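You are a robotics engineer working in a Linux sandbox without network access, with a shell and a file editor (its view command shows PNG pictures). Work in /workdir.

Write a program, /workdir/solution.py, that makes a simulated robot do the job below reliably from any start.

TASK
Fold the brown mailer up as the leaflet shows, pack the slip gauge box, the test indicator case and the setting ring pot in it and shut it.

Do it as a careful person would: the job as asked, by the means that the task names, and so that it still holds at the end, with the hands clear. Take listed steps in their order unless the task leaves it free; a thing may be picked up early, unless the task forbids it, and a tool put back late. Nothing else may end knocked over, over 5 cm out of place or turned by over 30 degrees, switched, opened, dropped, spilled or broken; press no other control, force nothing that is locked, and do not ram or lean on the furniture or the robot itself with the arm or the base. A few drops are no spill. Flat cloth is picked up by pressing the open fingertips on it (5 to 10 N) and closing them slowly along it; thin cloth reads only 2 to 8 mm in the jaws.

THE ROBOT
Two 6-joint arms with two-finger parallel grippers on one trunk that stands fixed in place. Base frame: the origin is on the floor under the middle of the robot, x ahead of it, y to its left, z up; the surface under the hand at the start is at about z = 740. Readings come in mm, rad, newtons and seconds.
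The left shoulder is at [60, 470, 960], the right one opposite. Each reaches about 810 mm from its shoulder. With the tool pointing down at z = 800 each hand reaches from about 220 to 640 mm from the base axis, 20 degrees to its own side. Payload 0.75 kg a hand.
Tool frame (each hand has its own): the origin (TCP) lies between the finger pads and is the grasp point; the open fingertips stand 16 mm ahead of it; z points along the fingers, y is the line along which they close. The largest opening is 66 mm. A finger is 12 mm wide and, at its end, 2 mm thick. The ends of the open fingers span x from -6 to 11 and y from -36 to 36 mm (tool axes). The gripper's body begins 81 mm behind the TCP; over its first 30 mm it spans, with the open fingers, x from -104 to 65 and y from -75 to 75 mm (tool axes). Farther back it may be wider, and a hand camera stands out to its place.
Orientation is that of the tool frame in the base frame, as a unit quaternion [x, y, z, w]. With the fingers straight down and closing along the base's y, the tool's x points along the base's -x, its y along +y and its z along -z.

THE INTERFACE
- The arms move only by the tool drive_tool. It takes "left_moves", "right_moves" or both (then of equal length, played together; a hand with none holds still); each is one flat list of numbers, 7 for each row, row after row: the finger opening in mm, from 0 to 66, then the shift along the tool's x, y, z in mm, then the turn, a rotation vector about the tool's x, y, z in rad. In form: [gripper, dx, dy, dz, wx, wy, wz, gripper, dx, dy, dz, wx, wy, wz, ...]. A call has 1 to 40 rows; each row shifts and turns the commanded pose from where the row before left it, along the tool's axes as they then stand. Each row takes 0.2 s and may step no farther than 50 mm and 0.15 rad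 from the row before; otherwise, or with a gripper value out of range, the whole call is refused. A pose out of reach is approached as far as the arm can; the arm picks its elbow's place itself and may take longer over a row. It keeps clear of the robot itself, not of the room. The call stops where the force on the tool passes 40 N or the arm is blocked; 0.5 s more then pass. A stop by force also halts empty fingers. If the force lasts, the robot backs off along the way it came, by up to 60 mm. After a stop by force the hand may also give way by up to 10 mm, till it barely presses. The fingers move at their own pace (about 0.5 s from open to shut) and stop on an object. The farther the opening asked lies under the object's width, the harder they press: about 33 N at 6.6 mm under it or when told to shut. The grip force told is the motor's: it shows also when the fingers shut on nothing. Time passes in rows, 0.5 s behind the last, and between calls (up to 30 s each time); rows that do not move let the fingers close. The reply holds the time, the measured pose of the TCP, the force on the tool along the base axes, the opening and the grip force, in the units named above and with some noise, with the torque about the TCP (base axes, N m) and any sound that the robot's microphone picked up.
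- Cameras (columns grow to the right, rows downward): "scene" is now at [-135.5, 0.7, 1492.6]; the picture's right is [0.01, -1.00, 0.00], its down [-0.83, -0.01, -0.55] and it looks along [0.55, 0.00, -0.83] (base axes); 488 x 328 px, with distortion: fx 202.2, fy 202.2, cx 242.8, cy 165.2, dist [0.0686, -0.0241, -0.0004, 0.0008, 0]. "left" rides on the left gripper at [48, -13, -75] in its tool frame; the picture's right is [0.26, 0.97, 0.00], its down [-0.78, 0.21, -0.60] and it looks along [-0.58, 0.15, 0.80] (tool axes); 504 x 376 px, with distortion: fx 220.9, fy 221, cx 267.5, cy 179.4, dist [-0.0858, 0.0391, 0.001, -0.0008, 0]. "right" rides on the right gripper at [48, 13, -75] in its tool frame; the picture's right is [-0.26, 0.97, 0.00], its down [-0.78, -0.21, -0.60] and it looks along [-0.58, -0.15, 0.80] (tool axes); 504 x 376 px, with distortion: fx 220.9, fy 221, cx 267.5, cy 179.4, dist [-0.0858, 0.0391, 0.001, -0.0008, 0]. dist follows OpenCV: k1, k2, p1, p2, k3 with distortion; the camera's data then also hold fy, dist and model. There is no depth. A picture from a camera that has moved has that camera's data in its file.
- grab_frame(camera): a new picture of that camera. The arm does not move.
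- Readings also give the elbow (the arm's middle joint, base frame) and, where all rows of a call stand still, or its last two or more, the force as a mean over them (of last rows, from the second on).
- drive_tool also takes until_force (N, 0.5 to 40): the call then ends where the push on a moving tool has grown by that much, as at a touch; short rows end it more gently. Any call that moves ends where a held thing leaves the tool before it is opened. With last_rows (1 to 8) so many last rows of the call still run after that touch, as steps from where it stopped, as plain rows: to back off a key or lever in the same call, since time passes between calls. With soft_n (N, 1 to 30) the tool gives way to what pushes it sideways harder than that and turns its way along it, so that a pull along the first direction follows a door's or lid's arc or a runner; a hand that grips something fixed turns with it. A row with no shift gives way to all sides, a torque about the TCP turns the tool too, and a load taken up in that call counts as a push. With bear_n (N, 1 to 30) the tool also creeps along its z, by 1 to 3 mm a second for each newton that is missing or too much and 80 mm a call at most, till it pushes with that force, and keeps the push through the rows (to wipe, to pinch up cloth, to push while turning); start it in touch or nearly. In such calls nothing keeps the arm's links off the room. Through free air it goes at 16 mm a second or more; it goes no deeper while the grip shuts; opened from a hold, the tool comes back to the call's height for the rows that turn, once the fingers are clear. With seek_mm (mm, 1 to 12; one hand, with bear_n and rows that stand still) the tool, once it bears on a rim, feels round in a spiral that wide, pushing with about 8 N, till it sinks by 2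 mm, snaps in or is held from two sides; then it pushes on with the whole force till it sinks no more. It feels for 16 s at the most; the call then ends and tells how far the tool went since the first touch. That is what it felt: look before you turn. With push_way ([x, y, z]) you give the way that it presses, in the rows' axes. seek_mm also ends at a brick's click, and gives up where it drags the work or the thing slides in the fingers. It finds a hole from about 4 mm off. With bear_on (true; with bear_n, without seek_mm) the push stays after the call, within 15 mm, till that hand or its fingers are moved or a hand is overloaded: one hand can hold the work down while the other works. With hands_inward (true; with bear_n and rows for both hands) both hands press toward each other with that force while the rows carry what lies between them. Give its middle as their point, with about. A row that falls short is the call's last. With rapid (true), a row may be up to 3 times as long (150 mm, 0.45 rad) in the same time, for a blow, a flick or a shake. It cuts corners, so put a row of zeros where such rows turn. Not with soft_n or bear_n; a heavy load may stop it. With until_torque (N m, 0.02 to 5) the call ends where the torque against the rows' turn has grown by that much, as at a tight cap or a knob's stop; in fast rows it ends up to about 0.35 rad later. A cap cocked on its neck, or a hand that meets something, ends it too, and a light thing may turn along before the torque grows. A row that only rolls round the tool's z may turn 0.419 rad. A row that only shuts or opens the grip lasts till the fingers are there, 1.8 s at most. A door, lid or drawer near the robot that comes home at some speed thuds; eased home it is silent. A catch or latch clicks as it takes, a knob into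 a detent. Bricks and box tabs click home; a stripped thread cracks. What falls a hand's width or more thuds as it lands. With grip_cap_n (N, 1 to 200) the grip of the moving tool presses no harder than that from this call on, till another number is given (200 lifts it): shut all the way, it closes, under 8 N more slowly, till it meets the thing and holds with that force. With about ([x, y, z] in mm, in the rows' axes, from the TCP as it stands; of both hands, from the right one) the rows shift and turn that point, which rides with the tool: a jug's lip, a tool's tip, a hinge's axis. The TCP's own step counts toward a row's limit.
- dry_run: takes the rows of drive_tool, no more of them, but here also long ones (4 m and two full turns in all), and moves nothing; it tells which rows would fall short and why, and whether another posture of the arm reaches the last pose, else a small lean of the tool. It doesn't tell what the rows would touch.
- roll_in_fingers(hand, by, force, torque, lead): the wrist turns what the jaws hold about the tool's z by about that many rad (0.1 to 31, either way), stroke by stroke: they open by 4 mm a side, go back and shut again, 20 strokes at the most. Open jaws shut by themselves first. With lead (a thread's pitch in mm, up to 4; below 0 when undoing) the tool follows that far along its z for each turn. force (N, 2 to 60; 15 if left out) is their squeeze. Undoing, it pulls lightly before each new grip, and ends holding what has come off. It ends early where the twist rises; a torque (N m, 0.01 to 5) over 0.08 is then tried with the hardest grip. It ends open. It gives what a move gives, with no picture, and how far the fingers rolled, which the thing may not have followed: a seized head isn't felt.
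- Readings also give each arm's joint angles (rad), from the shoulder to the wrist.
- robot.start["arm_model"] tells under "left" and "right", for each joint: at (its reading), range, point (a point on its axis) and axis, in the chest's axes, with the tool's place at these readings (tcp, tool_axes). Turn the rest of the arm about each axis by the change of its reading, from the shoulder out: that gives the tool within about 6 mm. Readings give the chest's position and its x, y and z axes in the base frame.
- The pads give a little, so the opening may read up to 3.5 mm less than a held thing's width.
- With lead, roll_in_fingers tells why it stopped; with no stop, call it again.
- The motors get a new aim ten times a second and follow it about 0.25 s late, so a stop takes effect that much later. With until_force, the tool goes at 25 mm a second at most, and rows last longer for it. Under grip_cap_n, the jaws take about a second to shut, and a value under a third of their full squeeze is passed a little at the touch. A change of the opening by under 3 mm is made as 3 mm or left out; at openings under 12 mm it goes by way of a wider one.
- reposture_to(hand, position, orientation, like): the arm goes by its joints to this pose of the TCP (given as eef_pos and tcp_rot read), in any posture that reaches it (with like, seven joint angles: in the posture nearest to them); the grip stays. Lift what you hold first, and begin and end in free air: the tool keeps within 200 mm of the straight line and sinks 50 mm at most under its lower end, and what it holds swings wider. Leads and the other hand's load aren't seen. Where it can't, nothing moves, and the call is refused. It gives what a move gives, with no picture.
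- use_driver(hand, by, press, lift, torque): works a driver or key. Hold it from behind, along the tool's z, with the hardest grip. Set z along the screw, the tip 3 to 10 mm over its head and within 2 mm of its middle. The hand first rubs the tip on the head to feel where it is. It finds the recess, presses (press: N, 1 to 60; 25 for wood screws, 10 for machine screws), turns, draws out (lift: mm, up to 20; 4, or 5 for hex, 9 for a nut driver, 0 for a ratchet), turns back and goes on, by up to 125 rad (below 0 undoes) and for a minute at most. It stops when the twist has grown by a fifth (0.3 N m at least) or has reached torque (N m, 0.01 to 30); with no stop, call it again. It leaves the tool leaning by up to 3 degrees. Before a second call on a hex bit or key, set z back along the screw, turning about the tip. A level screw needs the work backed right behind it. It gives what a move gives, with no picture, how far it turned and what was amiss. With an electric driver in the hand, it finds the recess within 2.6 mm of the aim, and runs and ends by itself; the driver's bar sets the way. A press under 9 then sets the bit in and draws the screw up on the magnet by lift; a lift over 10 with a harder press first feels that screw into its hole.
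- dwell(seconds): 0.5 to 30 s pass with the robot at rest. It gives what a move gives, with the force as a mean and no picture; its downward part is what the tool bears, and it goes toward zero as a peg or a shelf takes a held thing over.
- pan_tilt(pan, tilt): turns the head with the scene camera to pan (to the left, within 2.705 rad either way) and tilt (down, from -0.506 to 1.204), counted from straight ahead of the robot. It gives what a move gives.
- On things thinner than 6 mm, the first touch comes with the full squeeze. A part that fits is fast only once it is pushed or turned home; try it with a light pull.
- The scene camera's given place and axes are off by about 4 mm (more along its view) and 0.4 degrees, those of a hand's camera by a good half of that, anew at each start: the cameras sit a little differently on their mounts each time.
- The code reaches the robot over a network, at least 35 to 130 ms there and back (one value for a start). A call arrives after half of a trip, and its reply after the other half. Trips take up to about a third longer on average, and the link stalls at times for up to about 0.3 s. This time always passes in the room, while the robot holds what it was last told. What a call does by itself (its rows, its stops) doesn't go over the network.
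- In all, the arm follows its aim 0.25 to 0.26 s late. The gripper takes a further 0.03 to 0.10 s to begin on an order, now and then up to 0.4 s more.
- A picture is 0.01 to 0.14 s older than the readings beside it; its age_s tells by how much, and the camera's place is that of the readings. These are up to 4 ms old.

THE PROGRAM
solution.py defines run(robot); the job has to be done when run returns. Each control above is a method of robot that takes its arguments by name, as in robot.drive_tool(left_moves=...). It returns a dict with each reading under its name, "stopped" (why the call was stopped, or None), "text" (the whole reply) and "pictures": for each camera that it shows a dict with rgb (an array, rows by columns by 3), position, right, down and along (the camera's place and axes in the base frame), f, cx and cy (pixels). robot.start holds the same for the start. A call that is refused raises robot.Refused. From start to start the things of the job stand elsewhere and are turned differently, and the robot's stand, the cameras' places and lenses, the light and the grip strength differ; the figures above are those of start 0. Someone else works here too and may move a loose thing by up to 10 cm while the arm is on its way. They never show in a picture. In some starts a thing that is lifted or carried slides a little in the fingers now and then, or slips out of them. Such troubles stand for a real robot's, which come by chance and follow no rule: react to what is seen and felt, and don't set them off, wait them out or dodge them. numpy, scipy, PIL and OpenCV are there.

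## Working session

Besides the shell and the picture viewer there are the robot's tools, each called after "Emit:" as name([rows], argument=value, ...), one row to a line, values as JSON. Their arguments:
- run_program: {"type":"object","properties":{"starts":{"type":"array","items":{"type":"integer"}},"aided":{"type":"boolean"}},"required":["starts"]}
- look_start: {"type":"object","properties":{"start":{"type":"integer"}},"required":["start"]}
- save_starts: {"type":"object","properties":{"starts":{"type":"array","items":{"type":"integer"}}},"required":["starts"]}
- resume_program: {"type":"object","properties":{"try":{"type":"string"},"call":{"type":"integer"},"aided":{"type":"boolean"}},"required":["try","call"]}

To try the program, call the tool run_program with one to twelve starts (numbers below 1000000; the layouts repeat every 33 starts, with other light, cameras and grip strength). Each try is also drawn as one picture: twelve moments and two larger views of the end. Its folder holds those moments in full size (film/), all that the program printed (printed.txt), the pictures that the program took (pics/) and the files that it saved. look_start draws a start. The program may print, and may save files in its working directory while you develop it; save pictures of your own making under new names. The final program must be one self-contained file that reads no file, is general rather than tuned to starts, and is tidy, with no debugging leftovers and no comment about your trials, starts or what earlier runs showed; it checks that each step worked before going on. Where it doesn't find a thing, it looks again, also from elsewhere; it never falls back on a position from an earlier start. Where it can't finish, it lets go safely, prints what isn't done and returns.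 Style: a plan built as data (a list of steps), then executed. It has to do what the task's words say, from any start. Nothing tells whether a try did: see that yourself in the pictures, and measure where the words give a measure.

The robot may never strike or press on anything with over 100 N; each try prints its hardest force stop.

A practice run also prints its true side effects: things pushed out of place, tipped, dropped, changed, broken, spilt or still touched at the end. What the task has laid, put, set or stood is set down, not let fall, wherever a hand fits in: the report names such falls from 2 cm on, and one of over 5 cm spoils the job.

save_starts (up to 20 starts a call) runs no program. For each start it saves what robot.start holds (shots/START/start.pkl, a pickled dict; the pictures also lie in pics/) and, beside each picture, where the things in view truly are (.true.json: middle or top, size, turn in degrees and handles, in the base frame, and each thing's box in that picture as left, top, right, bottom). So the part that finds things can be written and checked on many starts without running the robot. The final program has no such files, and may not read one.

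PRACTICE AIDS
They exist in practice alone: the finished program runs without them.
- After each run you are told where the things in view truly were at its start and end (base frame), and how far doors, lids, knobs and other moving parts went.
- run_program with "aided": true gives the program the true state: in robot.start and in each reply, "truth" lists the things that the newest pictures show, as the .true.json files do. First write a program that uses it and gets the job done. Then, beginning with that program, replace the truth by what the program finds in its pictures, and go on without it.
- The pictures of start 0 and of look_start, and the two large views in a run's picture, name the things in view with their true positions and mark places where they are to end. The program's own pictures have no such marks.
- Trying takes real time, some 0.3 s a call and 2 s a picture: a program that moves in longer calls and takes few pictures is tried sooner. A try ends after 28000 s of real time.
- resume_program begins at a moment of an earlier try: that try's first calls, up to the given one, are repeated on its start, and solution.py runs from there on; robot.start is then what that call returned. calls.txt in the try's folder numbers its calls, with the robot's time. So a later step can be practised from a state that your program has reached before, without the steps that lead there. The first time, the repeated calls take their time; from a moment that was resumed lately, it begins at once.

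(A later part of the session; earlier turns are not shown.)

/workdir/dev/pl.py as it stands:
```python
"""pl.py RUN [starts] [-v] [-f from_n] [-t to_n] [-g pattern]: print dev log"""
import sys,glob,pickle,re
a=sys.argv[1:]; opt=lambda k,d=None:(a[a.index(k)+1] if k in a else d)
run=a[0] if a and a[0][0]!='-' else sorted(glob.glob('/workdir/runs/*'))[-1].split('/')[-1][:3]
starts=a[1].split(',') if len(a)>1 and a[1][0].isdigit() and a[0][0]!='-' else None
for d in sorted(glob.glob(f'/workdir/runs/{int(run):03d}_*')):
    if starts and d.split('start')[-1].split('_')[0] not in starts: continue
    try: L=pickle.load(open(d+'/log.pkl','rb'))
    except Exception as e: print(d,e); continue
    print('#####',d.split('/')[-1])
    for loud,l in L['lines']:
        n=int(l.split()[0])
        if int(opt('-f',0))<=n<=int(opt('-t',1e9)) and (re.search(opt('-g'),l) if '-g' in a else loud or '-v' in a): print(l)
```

Emit:
run_program(starts=[34,43,45,48,49,50,51,52,53,54], aided=true)

```text
start 34: the program ran to its end; ended at 1068 s after 578 calls; force stops 0; side effects: none; picture: runs/078_start34/film.png
truly, at the start (base frame, mm): brown mailer middle [305.0, -253.0, 741.0], turned -70.0 degrees; slip gauge box middle [523.0, 75.0, 754.0], turned -94.0 degrees; brown mailer inside top [308.0, -252.0, 743.0], turned -70.0 degrees; test indicator case middle [444.0, 86.0, 754.0], turned -103.0 degrees; setting ring pot middle [367.0, 97.0, 754.0], turned -98.0 degrees; brown mailer back wall middle [383.0, -225.0, 741.0], turned to -0.0 degrees (shut 90.0, open 0.0); brown mailer right back ear middle [423.0, -337.0, 741.0], turned to 0.0 degrees (shut 90.0, open 0.0); brown mailer lid middle [459.0, -197.0, 741.0], turned to -0.0 degrees (shut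 90.0, open 0.0); brown mailer right lid wing middle [497.0, -296.0, 741.0], turned to 0.0 degrees (shut 90.0, open 0.0); brown mailer right outer wall middle [348.0, -371.0, 741.0], turned to -0.0 degrees (shut 90.0, open 0.0); brown mailer right wall top middle [358.0, -399.0, 741.0], turned to 0.0 degrees (shut 90.0, open 0.0); brown mailer right inner wall middle [368.0, -426.0, 741.0], turned to 0.0 degrees (shut 90.0, open 0.0); brown mailer left back ear middle [340.0, -113.0, 741.0], turned to 0.0 degrees (shut 90.0, open 0.0); brown mailer tuck flap middle [532.0, -170.0, 741.0], turned to -0.0 degrees (shut 90.0, open 0.0); brown mailer front wall middle [227.0, -282.0, 741.0], turned to 0.0 degrees (shut 90.0, open 0.0); brown mailer left lid wing middle [424.0, -96.0, 741.0], turned to 0.0 degrees (shut 90.0, open 0.0)
truly, at the end (base frame, mm): brown mailer left wall top middle [389.0, -45.0, 795.0], turned to 79.9 degrees (shut 90.0, open 0.0); brown mailer right wall top middle [385.0, -235.0, 795.0], turned to 79.8 degrees (shut 90.0, open 0.0); brown mailer left lid wing middle [389.0, -53.0, 773.0], turned to 88.8 degrees (shut 90.0, open 0.0); brown mailer right lid wing middle [386.0, -228.0, 773.0], turned to 88.8 degrees (shut 90.0, open 0.0); brown mailer left outer wall middle [389.0, -42.0, 768.0], turned to 89.6 degrees (shut 90.0, open 0.0); brown mailer left inner wall middle [389.0, -49.0, 770.0], turned to 99.2 degrees (shut 90.0, open 0.0); brown mailer right inner wall middle [385.0, -232.0, 770.0], turned to 99.3 degrees (shut 90.0, open 0.0); brown mailer right outer wall middle [385.0, -239.0, 768.0], turned to 89.6 degrees (shut 90.0, open 0.0); brown mailer lid middle [388.0, -140.0, 792.0], turned to 91.5 degrees (shut 90.0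, open 0.0); brown mailer front wall middle [330.0, -139.0, 768.0], turned to 89.4 degrees (shut 90.0, open 0.0); brown mailer tuck flap middle [334.0, -139.0, 767.0], turned to 88.0 degrees (shut 90.0, open 0.0); outgoing tray middle [447.0, 84.0, 747.0], turned -99.0 degrees; brown mailer back wall middle [443.0, -141.0, 768.0], turned to 90.9 degrees (shut 90.0, open 0.0); red banana plug middle [502.0, 195.0, 746.0], turned -90.0 degrees; red banana plug middle [503.0, 230.0, 746.0], turned -84.0 degrees; yellow banana plug middle [515.0, 296.0, 746.0], turned -105.0 degrees
truly, parts that move: brown mailer back wall turns from 90 (shut) to 0 (open) degrees: -0 at the start, -0 to 160.9 on the way, 90.9 at the end; brown mailer right back ear turns from 90 (shut) to 0 (open) degrees: 0 at the start, -41.3 to 151.5 on the way, 89.5 at the end; brown mailer lid turns from 90 (shut) to 0 (open) degrees: -0 at the start, -0.7 to 91.5 on the way, 91.5 at the end; brown mailer right lid wing turns from 90 (shut) to 0 (open) degrees: 0 at the start, -0.5 to 118.3 on the way, 88.8 at the end; brown mailer right outer wall turns from 90 (shut) to 0 (open) degrees: -0 at the start, -0.1 to 90.5 on the way, 89.6 at the end; brown mailer right wall top turns from 90 (shut) to 0 (open) degrees: 0 at the start, -0.1 to 98.3 on the way, 79.8 at the end; brown mailer right inner wall turns from 90 (shut) to 0 (open) degrees: 0 at the start, 0 to 110 on the way, 99.3 at the end; brown mailer left back ear turns from 90 (shut) to 0 (open) degrees: 0 at the start, -74.1 to 153.3 on the way, 89.5 at the end

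start 43: the program ran to its end; ended at 1010 s after 563 calls; force stops 0; side effects: none; picture: runs/078_start43/film.png
truly, at the start (base frame, mm): brown mailer middle [396.0, -139.0, 741.0], turned -88.0 degrees; slip gauge box middle [403.0, 172.0, 754.0], turned 96.0 degrees; brown mailer inside top [400.0, -139.0, 743.0], turned -88.0 degrees; test indicator case middle [483.0, 175.0, 754.0], turned 87.0 degrees; setting ring pot middle [561.0, 178.0, 754.0], turned 92.0 degrees; brown mailer front wall middle [313.0, -141.0, 741.0], turned to 0.0 degrees (shut 90.0, open 0.0); brown mailer left front ear middle [311.0, -22.0, 741.0], turned to -0.0 degrees (shut 90.0, open 0.0); brown mailer left outer wall middle [393.0, -14.0, 741.0], turned to -0.0 degrees (shut 90.0, open 0.0); brown mailer right front ear middle [318.0, -261.0, 741.0], turned to -0.0 degrees (shut 90.0, open 0.0); brown mailer back wall middle [479.0, -137.0, 741.0], turned to -0.0 degrees (shut 90.0, open 0.0); brown mailer right outer wall middle [399.0, -264.0, 741.0], turned to -0.0 degrees (shut 90.0, open 0.0); brown mailer left wall top middle [392.0, 16.0, 741.0], turned to 0.0 degrees (shut 90.0, open 0.0); brown mailer left back ear middle [475.0, -17.0, 741.0], turned to 0.0 degrees (shut 90.0, open 0.0); brown mailer left inner wall middle [391.0, 45.0, 741.0], turned to 0.0 degrees (shut 90.0, open 0.0); brown mailer right wall top middle [400.0, -294.0, 741.0], turned to 0.0 degrees (shut 90.0, open 0.0); brown mailer right back ear middle [481.0, -256.0, 741.0], turned to 0.0 degrees (shut 90.0, open 0.0)
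truly, at the end (base frame, mm): brown mailer left wall top middle [388.0, 48.0, 795.0], turned to 80.4 degrees (shut 90.0, open 0.0); brown mailer right wall top middle [380.0, -142.0, 795.0], turned to 79.9 degrees (shut 90.0, open 0.0); brown mailer left lid wing middle [388.0, 41.0, 773.0], turned to 88.8 degrees (shut 90.0, open 0.0); brown mailer left outer wall middle [389.0, 52.0, 768.0], turned to 89.6 degrees (shut 90.0, open 0.0); brown mailer left inner wall middle [388.0, 45.0, 770.0], turned to 98.7 degrees (shut 90.0, open 0.0); brown mailer right lid wing middle [381.0, -134.0, 773.0], turned to 88.8 degrees (shut 90.0, open 0.0); brown mailer right inner wall middle [380.0, -138.0, 770.0], turned to 99.2 degrees (shut 90.0, open 0.0); brown mailer right outer wall middle [380.0, -145.0, 768.0], turned to 89.6 degrees (shut 90.0, open 0.0); brown mailer lid middle [385.0, -47.0, 792.0], turned to 91.5 degrees (shut 90.0, open 0.0); brown mailer front wall middle [328.0, -44.0, 768.0], turned to 89.4 degrees (shut 90.0, open 0.0); brown mailer tuck flap middle [331.0, -44.0, 767.0], turned to 88.0 degrees (shut 90.0, open 0.0); brown mailer back wall middle [440.0, -49.0, 768.0], turned to 90.9 degrees (shut 90.0, open 0.0); outgoing tray middle [486.0, 174.0, 747.0], turned 92.0 degrees; red banana plug middle [602.0, 295.0, 746.0], turned -90.0 degrees; red banana plug middle [602.0, 335.0, 746.0], turned -90.0 degrees; yellow banana plug middle [602.0, 380.0, 746.0], turned -90.0 degrees
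truly, parts that move: brown mailer front wall turns from 90 (shut) to 0 (open) degrees: 0 at the start, 0 to 91 on the way, 89.4 at the end; brown mailer left front ear turns from 90 (shut) to 0 (open) degrees: -0 at the start, -0 to 156.4 on the way, 89.5 at the end; brown mailer left outer wall turns from 90 (shut) to 0 (open) degrees: -0 at the start, -0 to 90.5 on the way, 89.6 at the end; brown mailer right front ear turns from 90 (shut) to 0 (open) degrees: -0 at the start, -0 to 154.2 on the way, 89.5 at the end; brown mailer back wall turns from 90 (shut) to 0 (open) degrees: -0 at the start, -0 to 161.5 on the way, 90.9 at the end; brown mailer right outer wall turns from 90 (shut) to 0 (open) degrees: -0 at the start, -0 to 90.5 on the way, 89.6 at the end; brown mailer left wall top turns from 90 (shut) to 0 (open) degrees: 0 at the start, -0.3 to 99.3 on the way, 80.4 at the end; brown mailer left back ear turns from 90 (shut) to 0 (open) degrees: 0 at the start, -76.1 to 149.1 on the way, 89.5 at the end

start 45: the program ran to its end; ended at 1051 s after 585 calls; force stops 0; side effects: none; picture: runs/078_start45/film.png
truly, at the start (base frame, mm): brown mailer middle [368.0, -233.0, 741.0], turned -105.0 degrees; slip gauge box middle [490.0, 138.0, 754.0], turned -82.0 degrees; brown mailer inside top [372.0, -234.0, 743.0], turned -105.0 degrees; test indicator case middle [410.0, 133.0, 754.0], turned -91.0 degrees; setting ring pot middle [332.0, 128.0, 754.0], turned -86.0 degrees; outgoing tray middle [410.0, 133.0, 747.0], turned -86.0 degrees; brown mailer left inner wall middle [416.0, -56.0, 741.0], turned to 0.0 degrees (shut 90.0, open 0.0); brown mailer front wall middle [288.0, -212.0, 741.0], turned to 0.0 degrees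 (shut 90.0, open 0.0); brown mailer left wall top middle [409.0, -84.0, 741.0], turned to 0.0 degrees (shut 90.0, open 0.0); brown mailer left front ear middle [321.0, -97.0, 741.0], turned to -0.0 degrees (shut 90.0, open 0.0); brown mailer left outer wall middle [401.0, -113.0, 741.0], turned to -0.0 degrees (shut 90.0, open 0.0); red banana plug middle [502.0, 245.0, 746.0], turned -90.0 degrees; brown mailer right front ear middle [258.0, -327.0, 741.0], turned to -0.0 degrees (shut 90.0, open 0.0); brown mailer back wall middle [448.0, -255.0, 741.0], turned to -0.0 degrees (shut 90.0, open 0.0); red banana plug middle [502.0, 285.0, 746.0], turned -90.0 degrees; brown mailer right outer wall middle [335.0, -354.0, 741.0], turned to -0.0 degrees (shut 90.0, open 0.0)
truly, at the end (base frame, mm): brown mailer left wall top middle [391.0, 8.0, 795.0], turned to 80.9 degrees (shut 90.0, open 0.0); brown mailer right wall top middle [384.0, -183.0, 795.0], turned to 79.3 degrees (shut 90.0, open 0.0); brown mailer left lid wing middle [391.0, 0.0, 773.0], turned to 88.8 degrees (shut 90.0, open 0.0); brown mailer right lid wing middle [385.0, -175.0, 773.0], turned to 88.8 degrees (shut 90.0, open 0.0); brown mailer left outer wall middle [391.0, 11.0, 768.0], turned to 89.5 degrees (shut 90.0, open 0.0); brown mailer left inner wall middle [391.0, 4.0, 770.0], turned to 98.2 degrees (shut 90.0, open 0.0); brown mailer right inner wall middle [384.0, -179.0, 770.0], turned to 99.8 degrees (shut 90.0, open 0.0); brown mailer right outer wall middle [384.0, -186.0, 768.0], turned to 89.6 degrees (shut 90.0, open 0.0); brown mailer lid middle [388.0, -87.0, 792.0], turned to 91.5 degrees (shut 90.0, open 0.0); outgoing tray middle [404.0, 128.0, 747.0], turned -89.0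 degrees; brown mailer front wall middle [331.0, -86.0, 768.0], turned to 89.4 degrees (shut 90.0, open 0.0); brown mailer tuck flap middle [334.0, -86.0, 767.0], turned to 88.0 degrees (shut 90.0, open 0.0); brown mailer back wall middle [443.0, -89.0, 768.0], turned to 90.9 degrees (shut 90.0, open 0.0); red banana plug middle [502.0, 245.0, 746.0], turned -90.0 degrees; red banana plug middle [502.0, 285.0, 746.0], turned -90.0 degrees; yellow banana plug middle [502.0, 330.0, 746.0], turned -90.0 degrees
truly, parts that move: brown mailer left inner wall turns from 90 (shut) to 0 (open) degrees: 0 at the start, 0 to 110.1 on the way, 98.2 at the end; brown mailer front wall turns from 90 (shut) to 0 (open) degrees: 0 at the start, 0 to 91.4 on the way, 89.4 at the end; brown mailer left wall top turns from 90 (shut) to 0 (open) degrees: 0 at the start, -0.3 to 98.8 on the way, 80.9 at the end; brown mailer left front ear turns from 90 (shut) to 0 (open) degrees: -0 at the start, -0 to 160.8 on the way, 89.5 at the end; brown mailer left outer wall turns from 90 (shut) to 0 (open) degrees: -0 at the start, -0 to 90.5 on the way, 89.5 at the end; brown mailer right front ear turns from 90 (shut) to 0 (open) degrees: -0 at the start, -0 to 150 on the way, 89.5 at the end; brown mailer back wall turns from 90 (shut) to 0 (open) degrees: -0 at the start, -0 to 161.1 on the way, 90.9 at the end; brown mailer right outer wall turns from 90 (shut) to 0 (open) degrees: -0 at the start, -0.1 to 90.5 on the way, 89.6 at the end

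start 48: the program ran to its end; ended at 293 s after 199 calls; force stops 0; side effects: parcel tray was pushed out of place; picture: runs/078_start48/film.png
truly, at the start (base frame, mm): brown mailer middle [479.0, -287.0, 741.0], turned -108.0 degrees; slip gauge box middle [408.0, 169.0, 754.0], turned 24.0 degrees; brown mailer inside top [483.0, -289.0, 743.0], turned -108.0 degrees; test indicator case middle [436.0, 94.0, 754.0], turned 15.0 degrees; setting ring pot middle [463.0, 21.0, 754.0], turned 20.0 degrees; brown mailer front wall middle [400.0, -262.0, 741.0], turned to 0.0 degrees (shut 90.0, open 0.0); brown mailer left front ear middle [438.0, -148.0, 741.0], turned to -0.0 degrees (shut 90.0, open 0.0); brown mailer right front ear middle [365.0, -376.0, 741.0], turned to -0.0 degrees (shut 90.0, open 0.0); outgoing tray middle [436.0, 94.0, 747.0], turned 20.0 degrees; brown mailer left outer wall middle [517.0, -168.0, 741.0], turned to -0.0 degrees (shut 90.0, open 0.0); brown mailer right outer wall middle [441.0, -406.0, 741.0], turned to -0.0 degrees (shut 90.0, open 0.0); brown mailer left wall top middle [526.0, -140.0, 741.0], turned to 0.0 degrees (shut 90.0, open 0.0); brown mailer right wall top middle [432.0, -435.0, 741.0], turned to 0.0 degrees (shut 90.0, open 0.0); brown mailer left inner wall middle [535.0, -112.0, 741.0], turned to 0.0 degrees (shut 90.0, open 0.0); brown mailer back wall middle [558.0, -313.0, 741.0], turned to -0.0 degrees (shut 90.0, open 0.0); brown mailer right inner wall middle [423.0, -463.0, 741.0], turned to 0.0 degrees (shut 90.0, open 0.0)
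truly, at the end (base frame, mm): brown mailer middle [411.0, -39.0, 767.0], turned -152.0 degrees; slip gauge box middle [323.0, 327.0, 754.0], turned 94.0 degrees; brown mailer inside top [413.0, -43.0, 766.0], turned -152.0 degrees; test indicator case middle [403.0, 327.0, 754.0], turned 85.0 degrees; setting ring pot middle [481.0, 328.0, 754.0], turned 90.0 degrees; brown mailer front wall middle [375.0, 27.0, 801.0], turned to -5.2 degrees (shut 90.0, open 0.0); brown mailer left front ear middle [481.0, 83.0, 800.0], turned to -0.0 degrees (shut 90.0, open 0.0); brown mailer left outer wall middle [521.0, 20.0, 767.0], turned to 1.3 degrees (shut 90.0, open 0.0); brown mailer right lid wing middle [393.0, -230.0, 742.0], turned to 0.3 degrees (shut 90.0, open 0.0); brown mailer right back ear middle [341.0, -163.0, 742.0], turned to 1.2 degrees (shut 90.0, open 0.0); brown mailer left wall top middle [548.0, 34.0, 768.0], turned to -0.0 degrees (shut 90.0, open 0.0); brown mailer lid middle [486.0, -179.0, 742.0], turned to 0.4 degrees (shut 90.0, open 0.0); brown mailer back wall middle [447.0, -107.0, 742.0], turned to 25.6 degrees (shut 90.0, open 0.0); brown mailer right outer wall middle [301.0, -98.0, 767.0], turned to 1.3 degrees (shut 90.0, open 0.0); brown mailer right front ear middle [270.0, -30.0, 800.0], turned to 0.0 degrees (shut 90.0, open 0.0); brown mailer left inner wall middle [574.0, 47.0, 768.0], turned to -0.0 degrees (shut 90.0, open 0.0)
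truly, parts that move: brown mailer front wall turns from 90 (shut) to 0 (open) degrees: 0 at the start, -21.7 to 0.4 on the way, -5.2 at the end; brown mailer left front ear turns from 90 (shut) to 0 (open) degrees: -0 at the start, -0 to -0 on the way, -0 at the end; brown mailer right front ear turns from 90 (shut) to 0 (open) degrees: -0 at the start, -0 to -0 on the way, 0 at the end; brown mailer left outer wall turns from 90 (shut) to 0 (open) degrees: -0 at the start, -0 to 1.3 on the way, 1.3 at the end; brown mailer right outer wall turns from 90 (shut) to 0 (open) degrees: -0 at the start, -0 to 4.2 on the way, 1.3 at the end; brown mailer left wall top turns from 90 (shut) to 0 (open) degrees: 0 at the start, 0 to 0 on the way, -0 at the end; brown mailer right wall top turns from 90 (shut) to 0 (open) degrees: 0 at the start, -0.1 to 0 on the way, -0.1 at the end; brown mailer left inner wall turns from 90 (shut) to 0 (open) degrees: 0 at the start, 0 to 0 on the way, -0 at the end

start 49: the program ran to its end; ended at 969 s after 566 calls; force stops 0; side effects: none; picture: runs/078_start49/film.png
truly, at the start (base frame, mm): brown mailer middle [321.0, -134.0, 741.0], turned -90.0 degrees; slip gauge box middle [490.0, 184.0, 754.0], turned -77.0 degrees; brown mailer inside top [325.0, -134.0, 743.0], turned -90.0 degrees; test indicator case middle [411.0, 172.0, 754.0], turned -86.0 degrees; setting ring pot middle [334.0, 160.0, 754.0], turned -81.0 degrees; brown mailer back wall middle [404.0, -134.0, 741.0], turned to -0.0 degrees (shut 90.0, open 0.0); brown mailer left outer wall middle [320.0, -9.0, 741.0], turned to -0.0 degrees (shut 90.0, open 0.0); brown mailer left back ear middle [401.0, -14.0, 741.0], turned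 to 0.0 degrees (shut 90.0, open 0.0); brown mailer front wall middle [238.0, -135.0, 741.0], turned to 0.0 degrees (shut 90.0, open 0.0); brown mailer left wall top middle [319.0, 20.0, 741.0], turned to 0.0 degrees (shut 90.0, open 0.0); brown mailer left front ear middle [238.0, -15.0, 741.0], turned to -0.0 degrees (shut 90.0, open 0.0); brown mailer lid middle [485.0, -133.0, 741.0], turned to -0.0 degrees (shut 90.0, open 0.0); brown mailer left inner wall middle [319.0, 50.0, 741.0], turned to 0.0 degrees (shut 90.0, open 0.0); outgoing tray middle [411.0, 172.0, 747.0], turned -81.0 degrees; brown mailer right outer wall middle [322.0, -259.0, 741.0], turned to -0.0 degrees (shut 90.0, open 0.0); brown mailer left lid wing middle [486.0, -27.0, 741.0], turned to 0.0 degrees (shut 90.0, open 0.0)
truly, at the end (base frame, mm): brown mailer left wall top middle [388.0, 33.0, 795.0], turned to 80.2 degrees (shut 90.0, open 0.0); brown mailer right wall top middle [385.0, -158.0, 795.0], turned to 80.0 degrees (shut 90.0, open 0.0); brown mailer left lid wing middle [388.0, 25.0, 773.0], turned to 88.8 degrees (shut 90.0, open 0.0); brown mailer right lid wing middle [386.0, -150.0, 773.0], turned to 88.8 degrees (shut 90.0, open 0.0); brown mailer left outer wall middle [388.0, 36.0, 768.0], turned to 89.6 degrees (shut 90.0, open 0.0); brown mailer left inner wall middle [388.0, 29.0, 770.0], turned to 98.9 degrees (shut 90.0, open 0.0); brown mailer right inner wall middle [385.0, -154.0, 770.0], turned to 99.1 degrees (shut 90.0, open 0.0); brown mailer right outer wall middle [385.0, -161.0, 768.0], turned to 89.6 degrees (shut 90.0, open 0.0); brown mailer lid middle [387.0, -63.0, 792.0], turned to 91.5 degrees (shut 90.0, open 0.0); brown mailer front wall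 middle [330.0, -62.0, 768.0], turned to 89.4 degrees (shut 90.0, open 0.0); brown mailer tuck flap middle [333.0, -62.0, 767.0], turned to 88.0 degrees (shut 90.0, open 0.0); outgoing tray middle [411.0, 173.0, 747.0], turned -81.0 degrees; brown mailer back wall middle [443.0, -64.0, 768.0], turned to 90.9 degrees (shut 90.0, open 0.0); red banana plug middle [502.0, 295.0, 746.0], turned -90.0 degrees; red banana plug middle [502.0, 335.0, 746.0], turned -90.0 degrees; black banana plug middle [502.0, -475.0, 746.0], turned -90.0 degrees
truly, parts that move: brown mailer back wall turns from 90 (shut) to 0 (open) degrees: -0 at the start, -0 to 161.6 on the way, 90.9 at the end; brown mailer left outer wall turns from 90 (shut) to 0 (open) degrees: -0 at the start, -0.2 to 90.5 on the way, 89.6 at the end; brown mailer left back ear turns from 90 (shut) to 0 (open) degrees: 0 at the start, -76.4 to 149.5 on the way, 89.5 at the end; brown mailer front wall turns from 90 (shut) to 0 (open) degrees: 0 at the start, 0 to 91.3 on the way, 89.4 at the end; brown mailer left wall top turns from 90 (shut) to 0 (open) degrees: 0 at the start, -0.3 to 99.2 on the way, 80.2 at the end; brown mailer left front ear turns from 90 (shut) to 0 (open) degrees: -0 at the start, -0 to 158.9 on the way, 89.5 at the end; brown mailer lid turns from 90 (shut) to 0 (open) degrees: -0 at the start, -0 to 91.5 on the way, 91.5 at the end; brown mailer left inner wall turns from 90 (shut) to 0 (open) degrees: 0 at the start, 0 to 110 on the way, 98.9 at the end

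start 50: the program ran to its end; ended at 1016 s after 562 calls; force stops 0; side effects: none; picture: runs/078_start50/film.png
truly, at the start (base frame, mm): brown mailer middle [426.0, -152.0, 741.0], turned -106.0 degrees; slip gauge box middle [486.0, 132.0, 754.0], turned -87.0 degrees; brown mailer inside top [429.0, -153.0, 743.0], turned -106.0 degrees; test indicator case middle [406.0, 133.0, 754.0], turned -96.0 degrees; setting ring pot middle [328.0, 134.0, 754.0], turned -91.0 degrees; outgoing tray middle [405.0, 133.0, 747.0], turned -91.0 degrees; brown mailer front wall middle [346.0, -129.0, 741.0], turned to 0.0 degrees (shut 90.0, open 0.0); brown mailer right front ear middle [314.0, -244.0, 741.0], turned to -0.0 degrees (shut 90.0, open 0.0); brown mailer left front ear middle [380.0, -15.0, 741.0], turned to -0.0 degrees (shut 90.0, open 0.0); brown mailer right outer wall middle [391.0, -272.0, 741.0], turned to -0.0 degrees (shut 90.0, open 0.0); brown mailer left inner wall middle [477.0, 25.0, 741.0], turned to 0.0 degrees (shut 90.0, open 0.0); brown mailer right wall top middle [382.0, -301.0, 741.0], turned to 0.0 degrees (shut 90.0, open 0.0); brown mailer left wall top middle [469.0, -3.0, 741.0], turned to 0.0 degrees (shut 90.0, open 0.0); brown mailer right inner wall middle [374.0, -329.0, 741.0], turned to 0.0 degrees (shut 90.0, open 0.0); brown mailer left outer wall middle [460.0, -32.0, 741.0], turned to -0.0 degrees (shut 90.0, open 0.0); brown mailer back wall middle [505.0, -175.0, 741.0], turned to -0.0 degrees (shut 90.0, open 0.0)
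truly, at the end (base frame, mm): brown mailer left wall top middle [383.0, 9.0, 795.0], turned to 80.3 degrees (shut 90.0, open 0.0); brown mailer right wall top middle [380.0, -181.0, 795.0], turned to 80.5 degrees (shut 90.0, open 0.0); brown mailer left lid wing middle [383.0, 1.0, 773.0], turned to 88.8 degrees (shut 90.0, open 0.0); brown mailer right lid wing middle [380.0, -173.0, 773.0], turned to 88.8 degrees (shut 90.0, open 0.0); brown mailer left outer wall middle [383.0, 12.0, 768.0], turned to 89.6 degrees (shut 90.0, open 0.0); brown mailer left inner wall middle [382.0, 5.0, 770.0], turned to 98.8 degrees (shut 90.0, open 0.0); brown mailer right inner wall middle [380.0, -178.0, 770.0], turned to 98.6 degrees (shut 90.0, open 0.0); brown mailer right outer wall middle [380.0, -185.0, 768.0], turned to 89.5 degrees (shut 90.0, open 0.0); brown mailer lid middle [382.0, -86.0, 792.0], turned to 91.5 degrees (shut 90.0, open 0.0); brown mailer front wall middle [324.0, -85.0, 768.0], turned to 89.4 degrees (shut 90.0, open 0.0); brown mailer tuck flap middle [327.0, -85.0, 767.0], turned to 88.0 degrees (shut 90.0, open 0.0); outgoing tray middle [404.0, 134.0, 747.0], turned -92.0 degrees; brown mailer back wall middle [437.0, -87.0, 768.0], turned to 90.9 degrees (shut 90.0, open 0.0); red banana plug middle [552.0, 245.0, 746.0], turned -90.0 degrees; red banana plug middle [552.0, 285.0, 746.0], turned -90.0 degrees; yellow banana plug middle [552.0, 330.0, 746.0], turned -90.0 degrees
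truly, parts that move: brown mailer front wall turns from 90 (shut) to 0 (open) degrees: 0 at the start, 0 to 91.1 on the way, 89.4 at the end; brown mailer right front ear turns from 90 (shut) to 0 (open) degrees: -0 at the start, -0 to 149 on the way, 89.5 at the end; brown mailer left front ear turns from 90 (shut) to 0 (open) degrees: -0 at the start, -0 to 161 on the way, 89.5 at the end; brown mailer right outer wall turns from 90 (shut) to 0 (open) degrees: -0 at the start, -0 to 90.5 on the way, 89.5 at the end; brown mailer left inner wall turns from 90 (shut) to 0 (open) degrees: 0 at the start, 0 to 110.3 on the way, 98.8 at the end; brown mailer right wall top turns from 90 (shut) to 0 (open) degrees: 0 at the start, 0 to 98.1 on the way, 80.5 at the end; brown mailer left wall top turns from 90 (shut) to 0 (open) degrees: 0 at the start, -0.4 to 98.9 on the way, 80.3 at the end; brown mailer right inner wall turns from 90 (shut) to 0 (open) degrees: 0 at the start, 0 to 108.9 on the way, 98.6 at the end

start 51: the program ran to its end; ended at 987 s after 576 calls; force stops 0; side effects: parcel tray was pushed out of place; picture: runs/078_start51/film.png
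truly, at the start (base frame, mm): brown mailer middle [430.0, -258.0, 741.0], turned -90.0 degrees; slip gauge box middle [525.0, 93.0, 754.0], turned -84.0 degrees; brown mailer inside top [434.0, -258.0, 743.0], turned -90.0 degrees; test indicator case middle [445.0, 90.0, 754.0], turned -93.0 degrees; setting ring pot middle [367.0, 86.0, 754.0], turned -88.0 degrees; outgoing tray middle [445.0, 90.0, 747.0], turned -88.0 degrees; brown mailer front wall middle [348.0, -258.0, 741.0], turned to 0.0 degrees (shut 90.0, open 0.0); brown mailer left front ear middle [349.0, -138.0, 741.0], turned to -0.0 degrees (shut 90.0, open 0.0); brown mailer left inner wall middle [430.0, -73.0, 741.0], turned to 0.0 degrees (shut 90.0, open 0.0); brown mailer right front ear middle [349.0, -377.0, 741.0], turned to -0.0 degrees (shut 90.0, open 0.0); brown mailer left outer wall middle [430.0, -133.0, 741.0], turned to -0.0 degrees (shut 90.0, open 0.0); brown mailer left wall top middle [430.0, -103.0, 741.0], turned to 0.0 degrees (shut 90.0, open 0.0); brown mailer right outer wall middle [430.0, -383.0, 741.0], turned to -0.0 degrees (shut 90.0, open 0.0); brown mailer back wall middle [514.0, -257.0, 741.0], turned to -0.0 degrees (shut 90.0, open 0.0); brown mailer right wall top middle [430.0, -412.0, 741.0], turned to 0.0 degrees (shut 90.0, open 0.0); brown mailer left back ear middle [512.0, -138.0, 741.0], turned to 0.0 degrees (shut 90.0, open 0.0)
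truly, at the end (base frame, mm): brown mailer middle [401.0, -18.0, 741.0], turned -95.0 degrees; slip gauge box middle [399.0, -77.0, 753.0], turned -179.0 degrees; brown mailer inside top [405.0, -18.0, 743.0], turned -95.0 degrees; test indicator case middle [410.0, 35.0, 753.0], turned 175.0 degrees; setting ring pot middle [398.0, -21.0, 753.0], turned -154.0 degrees; brown mailer left lid wing middle [443.0, 78.0, 848.0], turned to 50.8 degrees (shut 90.0, open 0.0); brown mailer right lid wing middle [423.0, -115.0, 847.0], turned to 65.1 degrees (shut 90.0, open 0.0); brown mailer tuck flap middle [421.0, -19.0, 915.0], turned to 47.9 degrees (shut 90.0, open 0.0); brown mailer left wall top middle [409.0, 77.0, 795.0], turned to 85.0 degrees (shut 90.0, open 0.0); brown mailer right wall top middle [392.0, -113.0, 795.0], turned to 84.2 degrees (shut 90.0, open 0.0); brown mailer lid middle [449.0, -22.0, 849.0], turned to 9.9 degrees (shut 90.0, open 0.0); brown mailer left front ear middle [377.0, 80.0, 767.0], turned to 89.5 degrees (shut 90.0, open 0.0); brown mailer left outer wall middle [409.0, 80.0, 768.0], turned to 89.5 degrees (shut 90.0, open 0.0); brown mailer left inner wall middle [409.0, 73.0, 769.0], turned to 94.2 degrees (shut 90.0, open 0.0); brown mailer right outer wall middle [392.0, -116.0, 768.0], turned to 89.5 degrees (shut 90.0, open 0.0); brown mailer right inner wall middle [393.0, -109.0, 769.0], turned to 94.9 degrees (shut 90.0, open 0.0)
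truly, parts that move: brown mailer front wall turns from 90 (shut) to 0 (open) degrees: 0 at the start, 0 to 91 on the way, 90.2 at the end; brown mailer left front ear turns from 90 (shut) to 0 (open) degrees: -0 at the start, -0 to 160.5 on the way, 89.5 at the end; brown mailer left inner wall turns from 90 (shut) to 0 (open) degrees: 0 at the start, 0 to 110.3 on the way, 94.2 at the end; brown mailer right front ear turns from 90 (shut) to 0 (open) degrees: -0 at the start, -0 to 152.2 on the way, 89.5 at the end; brown mailer left outer wall turns from 90 (shut) to 0 (open) degrees: -0 at the start, -0 to 90.5 on the way, 89.5 at the end; brown mailer left wall top turns from 90 (shut) to 0 (open) degrees: 0 at the start, -0.3 to 99.2 on the way, 85 at the end; brown mailer right outer wall turns from 90 (shut) to 0 (open) degrees: -0 at the start, -0 to 90.5 on the way, 89.5 at the end; brown mailer back wall turns from 90 (shut) to 0 (open) degrees: -0 at the start, -0 to 161.1 on the way, 89.3 at the end

start 52: the program ran to its end; ended at 998 s after 566 calls; force stops 0; side effects: none; picture: runs/078_start52/film.png
truly, at the start (base frame, mm): brown mailer middle [340.0, -209.0, 741.0], turned -82.0 degrees; slip gauge box middle [582.0, 121.0, 754.0], turned -96.0 degrees; brown mailer inside top [344.0, -208.0, 743.0], turned -82.0 degrees; test indicator case middle [503.0, 135.0, 754.0], turned -105.0 degrees; setting ring pot middle [426.0, 149.0, 754.0], turned -100.0 degrees; brown mailer left inner wall middle [316.0, -26.0, 741.0], turned to 0.0 degrees (shut 90.0, open 0.0); brown mailer left outer wall middle [324.0, -85.0, 741.0], turned to -0.0 degrees (shut 90.0, open 0.0); outgoing tray middle [503.0, 135.0,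 747.0], turned -100.0 degrees; brown mailer front wall middle [258.0, -220.0, 741.0], turned to 0.0 degrees (shut 90.0, open 0.0); brown mailer left front ear middle [243.0, -101.0, 741.0], turned to -0.0 degrees (shut 90.0, open 0.0); brown mailer left wall top middle [320.0, -55.0, 741.0], turned to 0.0 degrees (shut 90.0, open 0.0); brown mailer back wall middle [423.0, -198.0, 741.0], turned to -0.0 degrees (shut 90.0, open 0.0); brown mailer left back ear middle [405.0, -79.0, 741.0], turned to 0.0 degrees (shut 90.0, open 0.0); brown mailer right outer wall middle [357.0, -333.0, 741.0], turned to -0.0 degrees (shut 90.0, open 0.0); brown mailer right front ear middle [275.0, -338.0, 741.0], turned to -0.0 degrees (shut 90.0, open 0.0); brown mailer lid middle [503.0, -187.0, 741.0], turned to -0.0 degrees (shut 90.0, open 0.0)
truly, at the end (base frame, mm): brown mailer left wall top middle [384.0, -7.0, 795.0], turned to 80.0 degrees (shut 90.0, open 0.0); brown mailer right wall top middle [379.0, -198.0, 795.0], turned to 80.0 degrees (shut 90.0, open 0.0); brown mailer left lid wing middle [384.0, -15.0, 773.0], turned to 88.8 degrees (shut 90.0, open 0.0); brown mailer right lid wing middle [379.0, -190.0, 773.0], turned to 88.8 degrees (shut 90.0, open 0.0); brown mailer left outer wall middle [384.0, -4.0, 768.0], turned to 89.6 degrees (shut 90.0, open 0.0); brown mailer left inner wall middle [384.0, -11.0, 770.0], turned to 99.1 degrees (shut 90.0, open 0.0); brown mailer right inner wall middle [379.0, -194.0, 770.0], turned to 99.1 degrees (shut 90.0, open 0.0); brown mailer right outer wall middle [379.0, -201.0, 768.0], turned to 89.6 degrees (shut 90.0, open 0.0); brown mailer lid middle [382.0, -102.0, 792.0], turned to 91.3 degrees (shut 90.0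, open 0.0); brown mailer front wall middle [325.0, -101.0, 768.0], turned to 89.4 degrees (shut 90.0, open 0.0); brown mailer tuck flap middle [328.0, -101.0, 767.0], turned to 88.2 degrees (shut 90.0, open 0.0); brown mailer back wall middle [438.0, -104.0, 768.0], turned to 91.0 degrees (shut 90.0, open 0.0); outgoing tray middle [504.0, 136.0, 747.0], turned -101.0 degrees; red banana plug middle [552.0, 295.0, 746.0], turned -90.0 degrees; black banana plug middle [552.0, -475.0, 746.0], turned -90.0 degrees; red banana plug middle [552.0, 335.0, 746.0], turned -90.0 degrees
truly, parts that move: brown mailer left inner wall turns from 90 (shut) to 0 (open) degrees: 0 at the start, 0 to 109.7 on the way, 99.1 at the end; brown mailer left outer wall turns from 90 (shut) to 0 (open) degrees: -0 at the start, -0 to 90.5 on the way, 89.6 at the end; brown mailer front wall turns from 90 (shut) to 0 (open) degrees: 0 at the start, 0 to 91.2 on the way, 89.4 at the end; brown mailer left front ear turns from 90 (shut) to 0 (open) degrees: -0 at the start, -0 to 154.9 on the way, 89.5 at the end; brown mailer left wall top turns from 90 (shut) to 0 (open) degrees: 0 at the start, -0.4 to 99.3 on the way, 80 at the end; brown mailer back wall turns from 90 (shut) to 0 (open) degrees: -0 at the start, -0 to 161.7 on the way, 91 at the end; brown mailer left back ear turns from 90 (shut) to 0 (open) degrees: 0 at the start, -76.5 to 153 on the way, 89.5 at the end; brown mailer right outer wall turns from 90 (shut) to 0 (open) degrees: -0 at the start, -0.1 to 90.5 on the way, 89.6 at the end

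start 53: the program ran to its end; ended at 980 s after 565 calls; force stops 0; side effects: none; picture: runs/078_start53/film.png
truly, at the start (base frame, mm): brown mailer middle [463.0, -188.0, 741.0], turned -122.0 degrees; slip gauge box middle [469.0, 209.0, 754.0], turned -27.0 degrees; brown mailer inside top [466.0, -190.0, 743.0], turned -122.0 degrees; test indicator case middle [427.0, 140.0, 754.0], turned -36.0 degrees; setting ring pot middle [387.0, 74.0, 754.0], turned -31.0 degrees; brown mailer front wall middle [392.0, -144.0, 741.0], turned to 0.0 degrees (shut 90.0, open 0.0); brown mailer right front ear middle [331.0, -247.0, 741.0], turned to -0.0 degrees (shut 90.0, open 0.0); brown mailer right outer wall middle [397.0, -294.0, 741.0], turned to -0.0 degrees (shut 90.0, open 0.0); brown mailer right wall top middle [382.0, -319.0, 741.0], turned to 0.0 degrees (shut 90.0, open 0.0); outgoing tray middle [427.0, 140.0, 747.0], turned -31.0 degrees; brown mailer right inner wall middle [366.0, -344.0, 741.0], turned to 0.0 degrees (shut 90.0, open 0.0); brown mailer right back ear middle [470.0, -332.0, 741.0], turned to 0.0 degrees (shut 90.0, open 0.0); brown mailer back wall middle [534.0, -231.0, 741.0], turned to -0.0 degrees (shut 90.0, open 0.0); brown mailer left front ear middle [456.0, -43.0, 741.0], turned to -0.0 degrees (shut 90.0, open 0.0); brown mailer left outer wall middle [528.0, -81.0, 741.0], turned to -0.0 degrees (shut 90.0, open 0.0); brown mailer left wall top middle [544.0, -56.0, 741.0], turned to 0.0 degrees (shut 90.0, open 0.0)
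truly, at the end (base frame, mm): brown mailer left wall top middle [379.0, -50.0, 795.0], turned to 79.6 degrees (shut 90.0, open 0.0); brown mailer right wall top middle [371.0, -241.0, 795.0], turned to 80.1 degrees (shut 90.0, open 0.0); brown mailer left lid wing middle [379.0, -58.0, 773.0], turned to 88.8 degrees (shut 90.0, open 0.0); brown mailer left outer wall middle [379.0, -47.0, 768.0], turned to 89.6 degrees (shut 90.0, open 0.0); brown mailer left inner wall middle [379.0, -54.0, 770.0], turned to 99.5 degrees (shut 90.0, open 0.0); brown mailer right lid wing middle [371.0, -233.0, 773.0], turned to 88.8 degrees (shut 90.0, open 0.0); brown mailer right inner wall middle [371.0, -237.0, 770.0], turned to 99.0 degrees (shut 90.0, open 0.0); brown mailer right outer wall middle [371.0, -244.0, 768.0], turned to 89.6 degrees (shut 90.0, open 0.0); brown mailer lid middle [375.0, -146.0, 792.0], turned to 91.5 degrees (shut 90.0, open 0.0); brown mailer front wall middle [318.0, -143.0, 768.0], turned to 89.4 degrees (shut 90.0, open 0.0); brown mailer tuck flap middle [321.0, -143.0, 767.0], turned to 88.0 degrees (shut 90.0, open 0.0); brown mailer back wall middle [431.0, -148.0, 768.0], turned to 90.9 degrees (shut 90.0, open 0.0); outgoing tray middle [427.0, 142.0, 747.0], turned -32.0 degrees; red banana plug middle [602.0, 195.0, 746.0], turned -90.0 degrees; red banana plug middle [602.0, 235.0, 746.0], turned -90.0 degrees; yellow banana plug middle [602.0, 280.0, 746.0], turned -90.0 degrees
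truly, parts that move: brown mailer front wall turns from 90 (shut) to 0 (open) degrees: 0 at the start, 0 to 91 on the way, 89.4 at the end; brown mailer right front ear turns from 90 (shut) to 0 (open) degrees: -0 at the start, -0 to 150.1 on the way, 89.5 at the end; brown mailer right outer wall turns from 90 (shut) to 0 (open) degrees: -0 at the start, -0 to 90.5 on the way, 89.6 at the end; brown mailer right wall top turns from 90 (shut) to 0 (open) degrees: 0 at the start, 0 to 98.3 on the way, 80.1 at the end; brown mailer right inner wall turns from 90 (shut) to 0 (open) degrees: 0 at the start, 0 to 109.5 on the way, 99 at the end; brown mailer right back ear turns from 90 (shut) to 0 (open) degrees: 0 at the start, -40.6 to 154 on the way, 89.5 at the end; brown mailer back wall turns from 90 (shut) to 0 (open) degrees: -0 at the start, -0 to 160.9 on the way, 90.9 at the end; brown mailer left front ear turns from 90 (shut) to 0 (open) degrees: -0 at the start, -0 to 160 on the way, 89.5 at the end

start 54: the program ran to its end; ended at 1161 s after 662 calls; force stops 1, the hardest at 40 N; side effects: none; picture: runs/078_start54/film.png
truly, at the start (base frame, mm): brown mailer middle [348.0, -287.0, 741.0], turned -95.0 degrees; slip gauge box middle [551.0, 62.0, 754.0], turned -86.0 degrees; brown mailer inside top [352.0, -288.0, 743.0], turned -95.0 degrees; test indicator case middle [471.0, 62.0, 754.0], turned -95.0 degrees; setting ring pot middle [393.0, 62.0, 754.0], turned -90.0 degrees; brown mailer right back ear middle [419.0, -413.0, 741.0], turned to 0.0 degrees (shut 90.0, open 0.0); outgoing tray middle [471.0, 62.0, 747.0], turned -90.0 degrees; brown mailer right lid wing middle [504.0, -407.0, 741.0], turned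 to 0.0 degrees (shut 90.0, open 0.0); brown mailer left inner wall middle [363.0, -104.0, 741.0], turned to 0.0 degrees (shut 90.0, open 0.0); brown mailer back wall middle [431.0, -294.0, 741.0], turned to -0.0 degrees (shut 90.0, open 0.0); brown mailer lid middle [512.0, -301.0, 741.0], turned to -0.0 degrees (shut 90.0, open 0.0); brown mailer right outer wall middle [337.0, -412.0, 741.0], turned to -0.0 degrees (shut 90.0, open 0.0); brown mailer left wall top middle [361.0, -133.0, 741.0], turned to 0.0 degrees (shut 90.0, open 0.0); brown mailer right wall top middle [335.0, -442.0, 741.0], turned to 0.0 degrees (shut 90.0, open 0.0); brown mailer right inner wall middle [332.0, -471.0, 741.0], turned to 0.0 degrees (shut 90.0, open 0.0); brown mailer left outer wall middle [358.0, -163.0, 741.0], turned to -0.0 degrees (shut 90.0, open 0.0)
truly, at the end (base frame, mm): brown mailer left wall top middle [389.0, -57.0, 794.0], turned to 94.0 degrees (shut 90.0, open 0.0); brown mailer right wall top middle [395.0, -248.0, 794.0], turned to 92.6 degrees (shut 90.0, open 0.0); brown mailer left lid wing middle [389.0, -65.0, 773.0], turned to 88.8 degrees (shut 90.0, open 0.0); brown mailer left outer wall middle [389.0, -54.0, 768.0], turned to 89.5 degrees (shut 90.0, open 0.0); brown mailer left inner wall middle [389.0, -61.0, 768.0], turned to 85.2 degrees (shut 90.0, open 0.0); brown mailer right lid wing middle [395.0, -240.0, 773.0], turned to 88.8 degrees (shut 90.0, open 0.0); brown mailer right outer wall middle [395.0, -251.0, 768.0], turned to 89.5 degrees (shut 90.0, open 0.0); brown mailer right inner wall middle [395.0, -244.0, 768.0], turned to 86.7 degrees (shut 90.0, open 0.0); brown mailer lid middle [392.0, -152.0, 792.0], turned to 91.4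 degrees (shut 90.0, open 0.0); brown mailer front wall middle [335.0, -154.0, 768.0], turned to 89.4 degrees (shut 90.0, open 0.0); brown mailer tuck flap middle [338.0, -154.0, 767.0], turned to 88.1 degrees (shut 90.0, open 0.0); brown mailer back wall middle [448.0, -151.0, 768.0], turned to 90.9 degrees (shut 90.0, open 0.0); outgoing tray middle [472.0, 58.0, 747.0], turned -90.0 degrees; red banana plug middle [502.0, 195.0, 746.0], turned -90.0 degrees; red banana plug middle [502.0, 235.0, 746.0], turned -90.0 degrees; yellow banana plug middle [502.0, 280.0, 746.0], turned -90.0 degrees
truly, parts that move: brown mailer right back ear turns from 90 (shut) to 0 (open) degrees: 0 at the start, -42.6 to 152.6 on the way, 89.5 at the end; brown mailer right lid wing turns from 90 (shut) to 0 (open) degrees: 0 at the start, -0.5 to 135.9 on the way, 88.8 at the end; brown mailer left inner wall turns from 90 (shut) to 0 (open) degrees: 0 at the start, 0 to 110 on the way, 85.2 at the end; brown mailer back wall turns from 90 (shut) to 0 (open) degrees: -0 at the start, -0 to 161.5 on the way, 90.9 at the end; brown mailer lid turns from 90 (shut) to 0 (open) degrees: -0 at the start, -0 to 91.5 on the way, 91.4 at the end; brown mailer right outer wall turns from 90 (shut) to 0 (open) degrees: -0 at the start, -0 to 90.5 on the way, 89.5 at the end; brown mailer left wall top turns from 90 (shut) to 0 (open) degrees: 0 at the start, -0.4 to 98.6 on the way, 94 at the end; brown mailer right wall top turns from 90 (shut) to 0 (open) degrees: 0 at the start, -0.3 to 99 on the way, 92.6 at the end
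```

```bash
cd /workdir && python3 dev/pl.py 078 -g '!!|Trace|real' | head -80; wc -l src/*.py
```

```text
##### 078_start34
578 !! The mailer is folded, packed and shut.
578 real 1604 s, cpu 32 s, pics 138
##### 078_start43
563 !! The mailer is folded, packed and shut.
563 real 1513 s, cpu 30 s, pics 134
##### 078_start45
585 !! The mailer is folded, packed and shut.
585 real 1555 s, cpu 31 s, pics 138
##### 078_start48
172 !! break the front and back creases: the front wall is not between the fingers
199 !! Stopped (the mailer cannot be made out). Not done: break the front and back creases; stand the back wall up; turn the box to face the robot; fold the left ears in; fold the right ears in; roll the right wall and lock it; roll the left wall and lock it; bring the box to the middle; pack the slip gauge box; pack the test indicator case; pack the setting ring pot; crease the tuck flap; fold the wings in and lower the lid; shut the lid; clear the tray's place; slide the tray back
199 real 352 s, cpu 13 s, pics 68
##### 078_start49
566 !! The mailer is folded, packed and shut.
566 real 1390 s, cpu 24 s, pics 134
##### 078_start50
562 !! The mailer is folded, packed and shut.
562 real 1449 s, cpu 25 s, pics 134
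##### 078_start51
522 !! bring the box to the middle: the front wall is not between the fingers
559 !! fold the wings in and lower the lid: a wing is not between the fingers
576 !! Stopped (fold the wings in and lower the lid). Not done: fold the wings in and lower the lid; shut the lid; clear the tray's place; slide the tray back
576 real 1452 s, cpu 33 s, pics 142
##### 078_start52
566 !! The mailer is folded, packed and shut.
566 real 1470 s, cpu 24 s, pics 134
##### 078_start53
565 !! The mailer is folded, packed and shut.
565 real 1414 s, cpu 25 s, pics 134
##### 078_start54
523 !! fold the wings in and lower the lid: stopped in row 6 (right hand): the force on the tool passed its limit at 40 N (the readings are from after the stop)
542 !! bring the box to the middle: the front wall is not between the fingers
662 !! The mailer is folded, packed and shut.
662 real 1743 s, cpu 30 s, pics 160
   113 src/d_dev.py
   136 src/p1_geometry.py
   333 src/p2_arms.py
   130 src/p3_mailer.py
   265 src/p4_vision.py
   267 src/p5_job.py
   515 src/p6_fold.py
   310 src/p7_pack.py
   105 src/p8_plan.py
    29 src/x1.py
  2203 total
```

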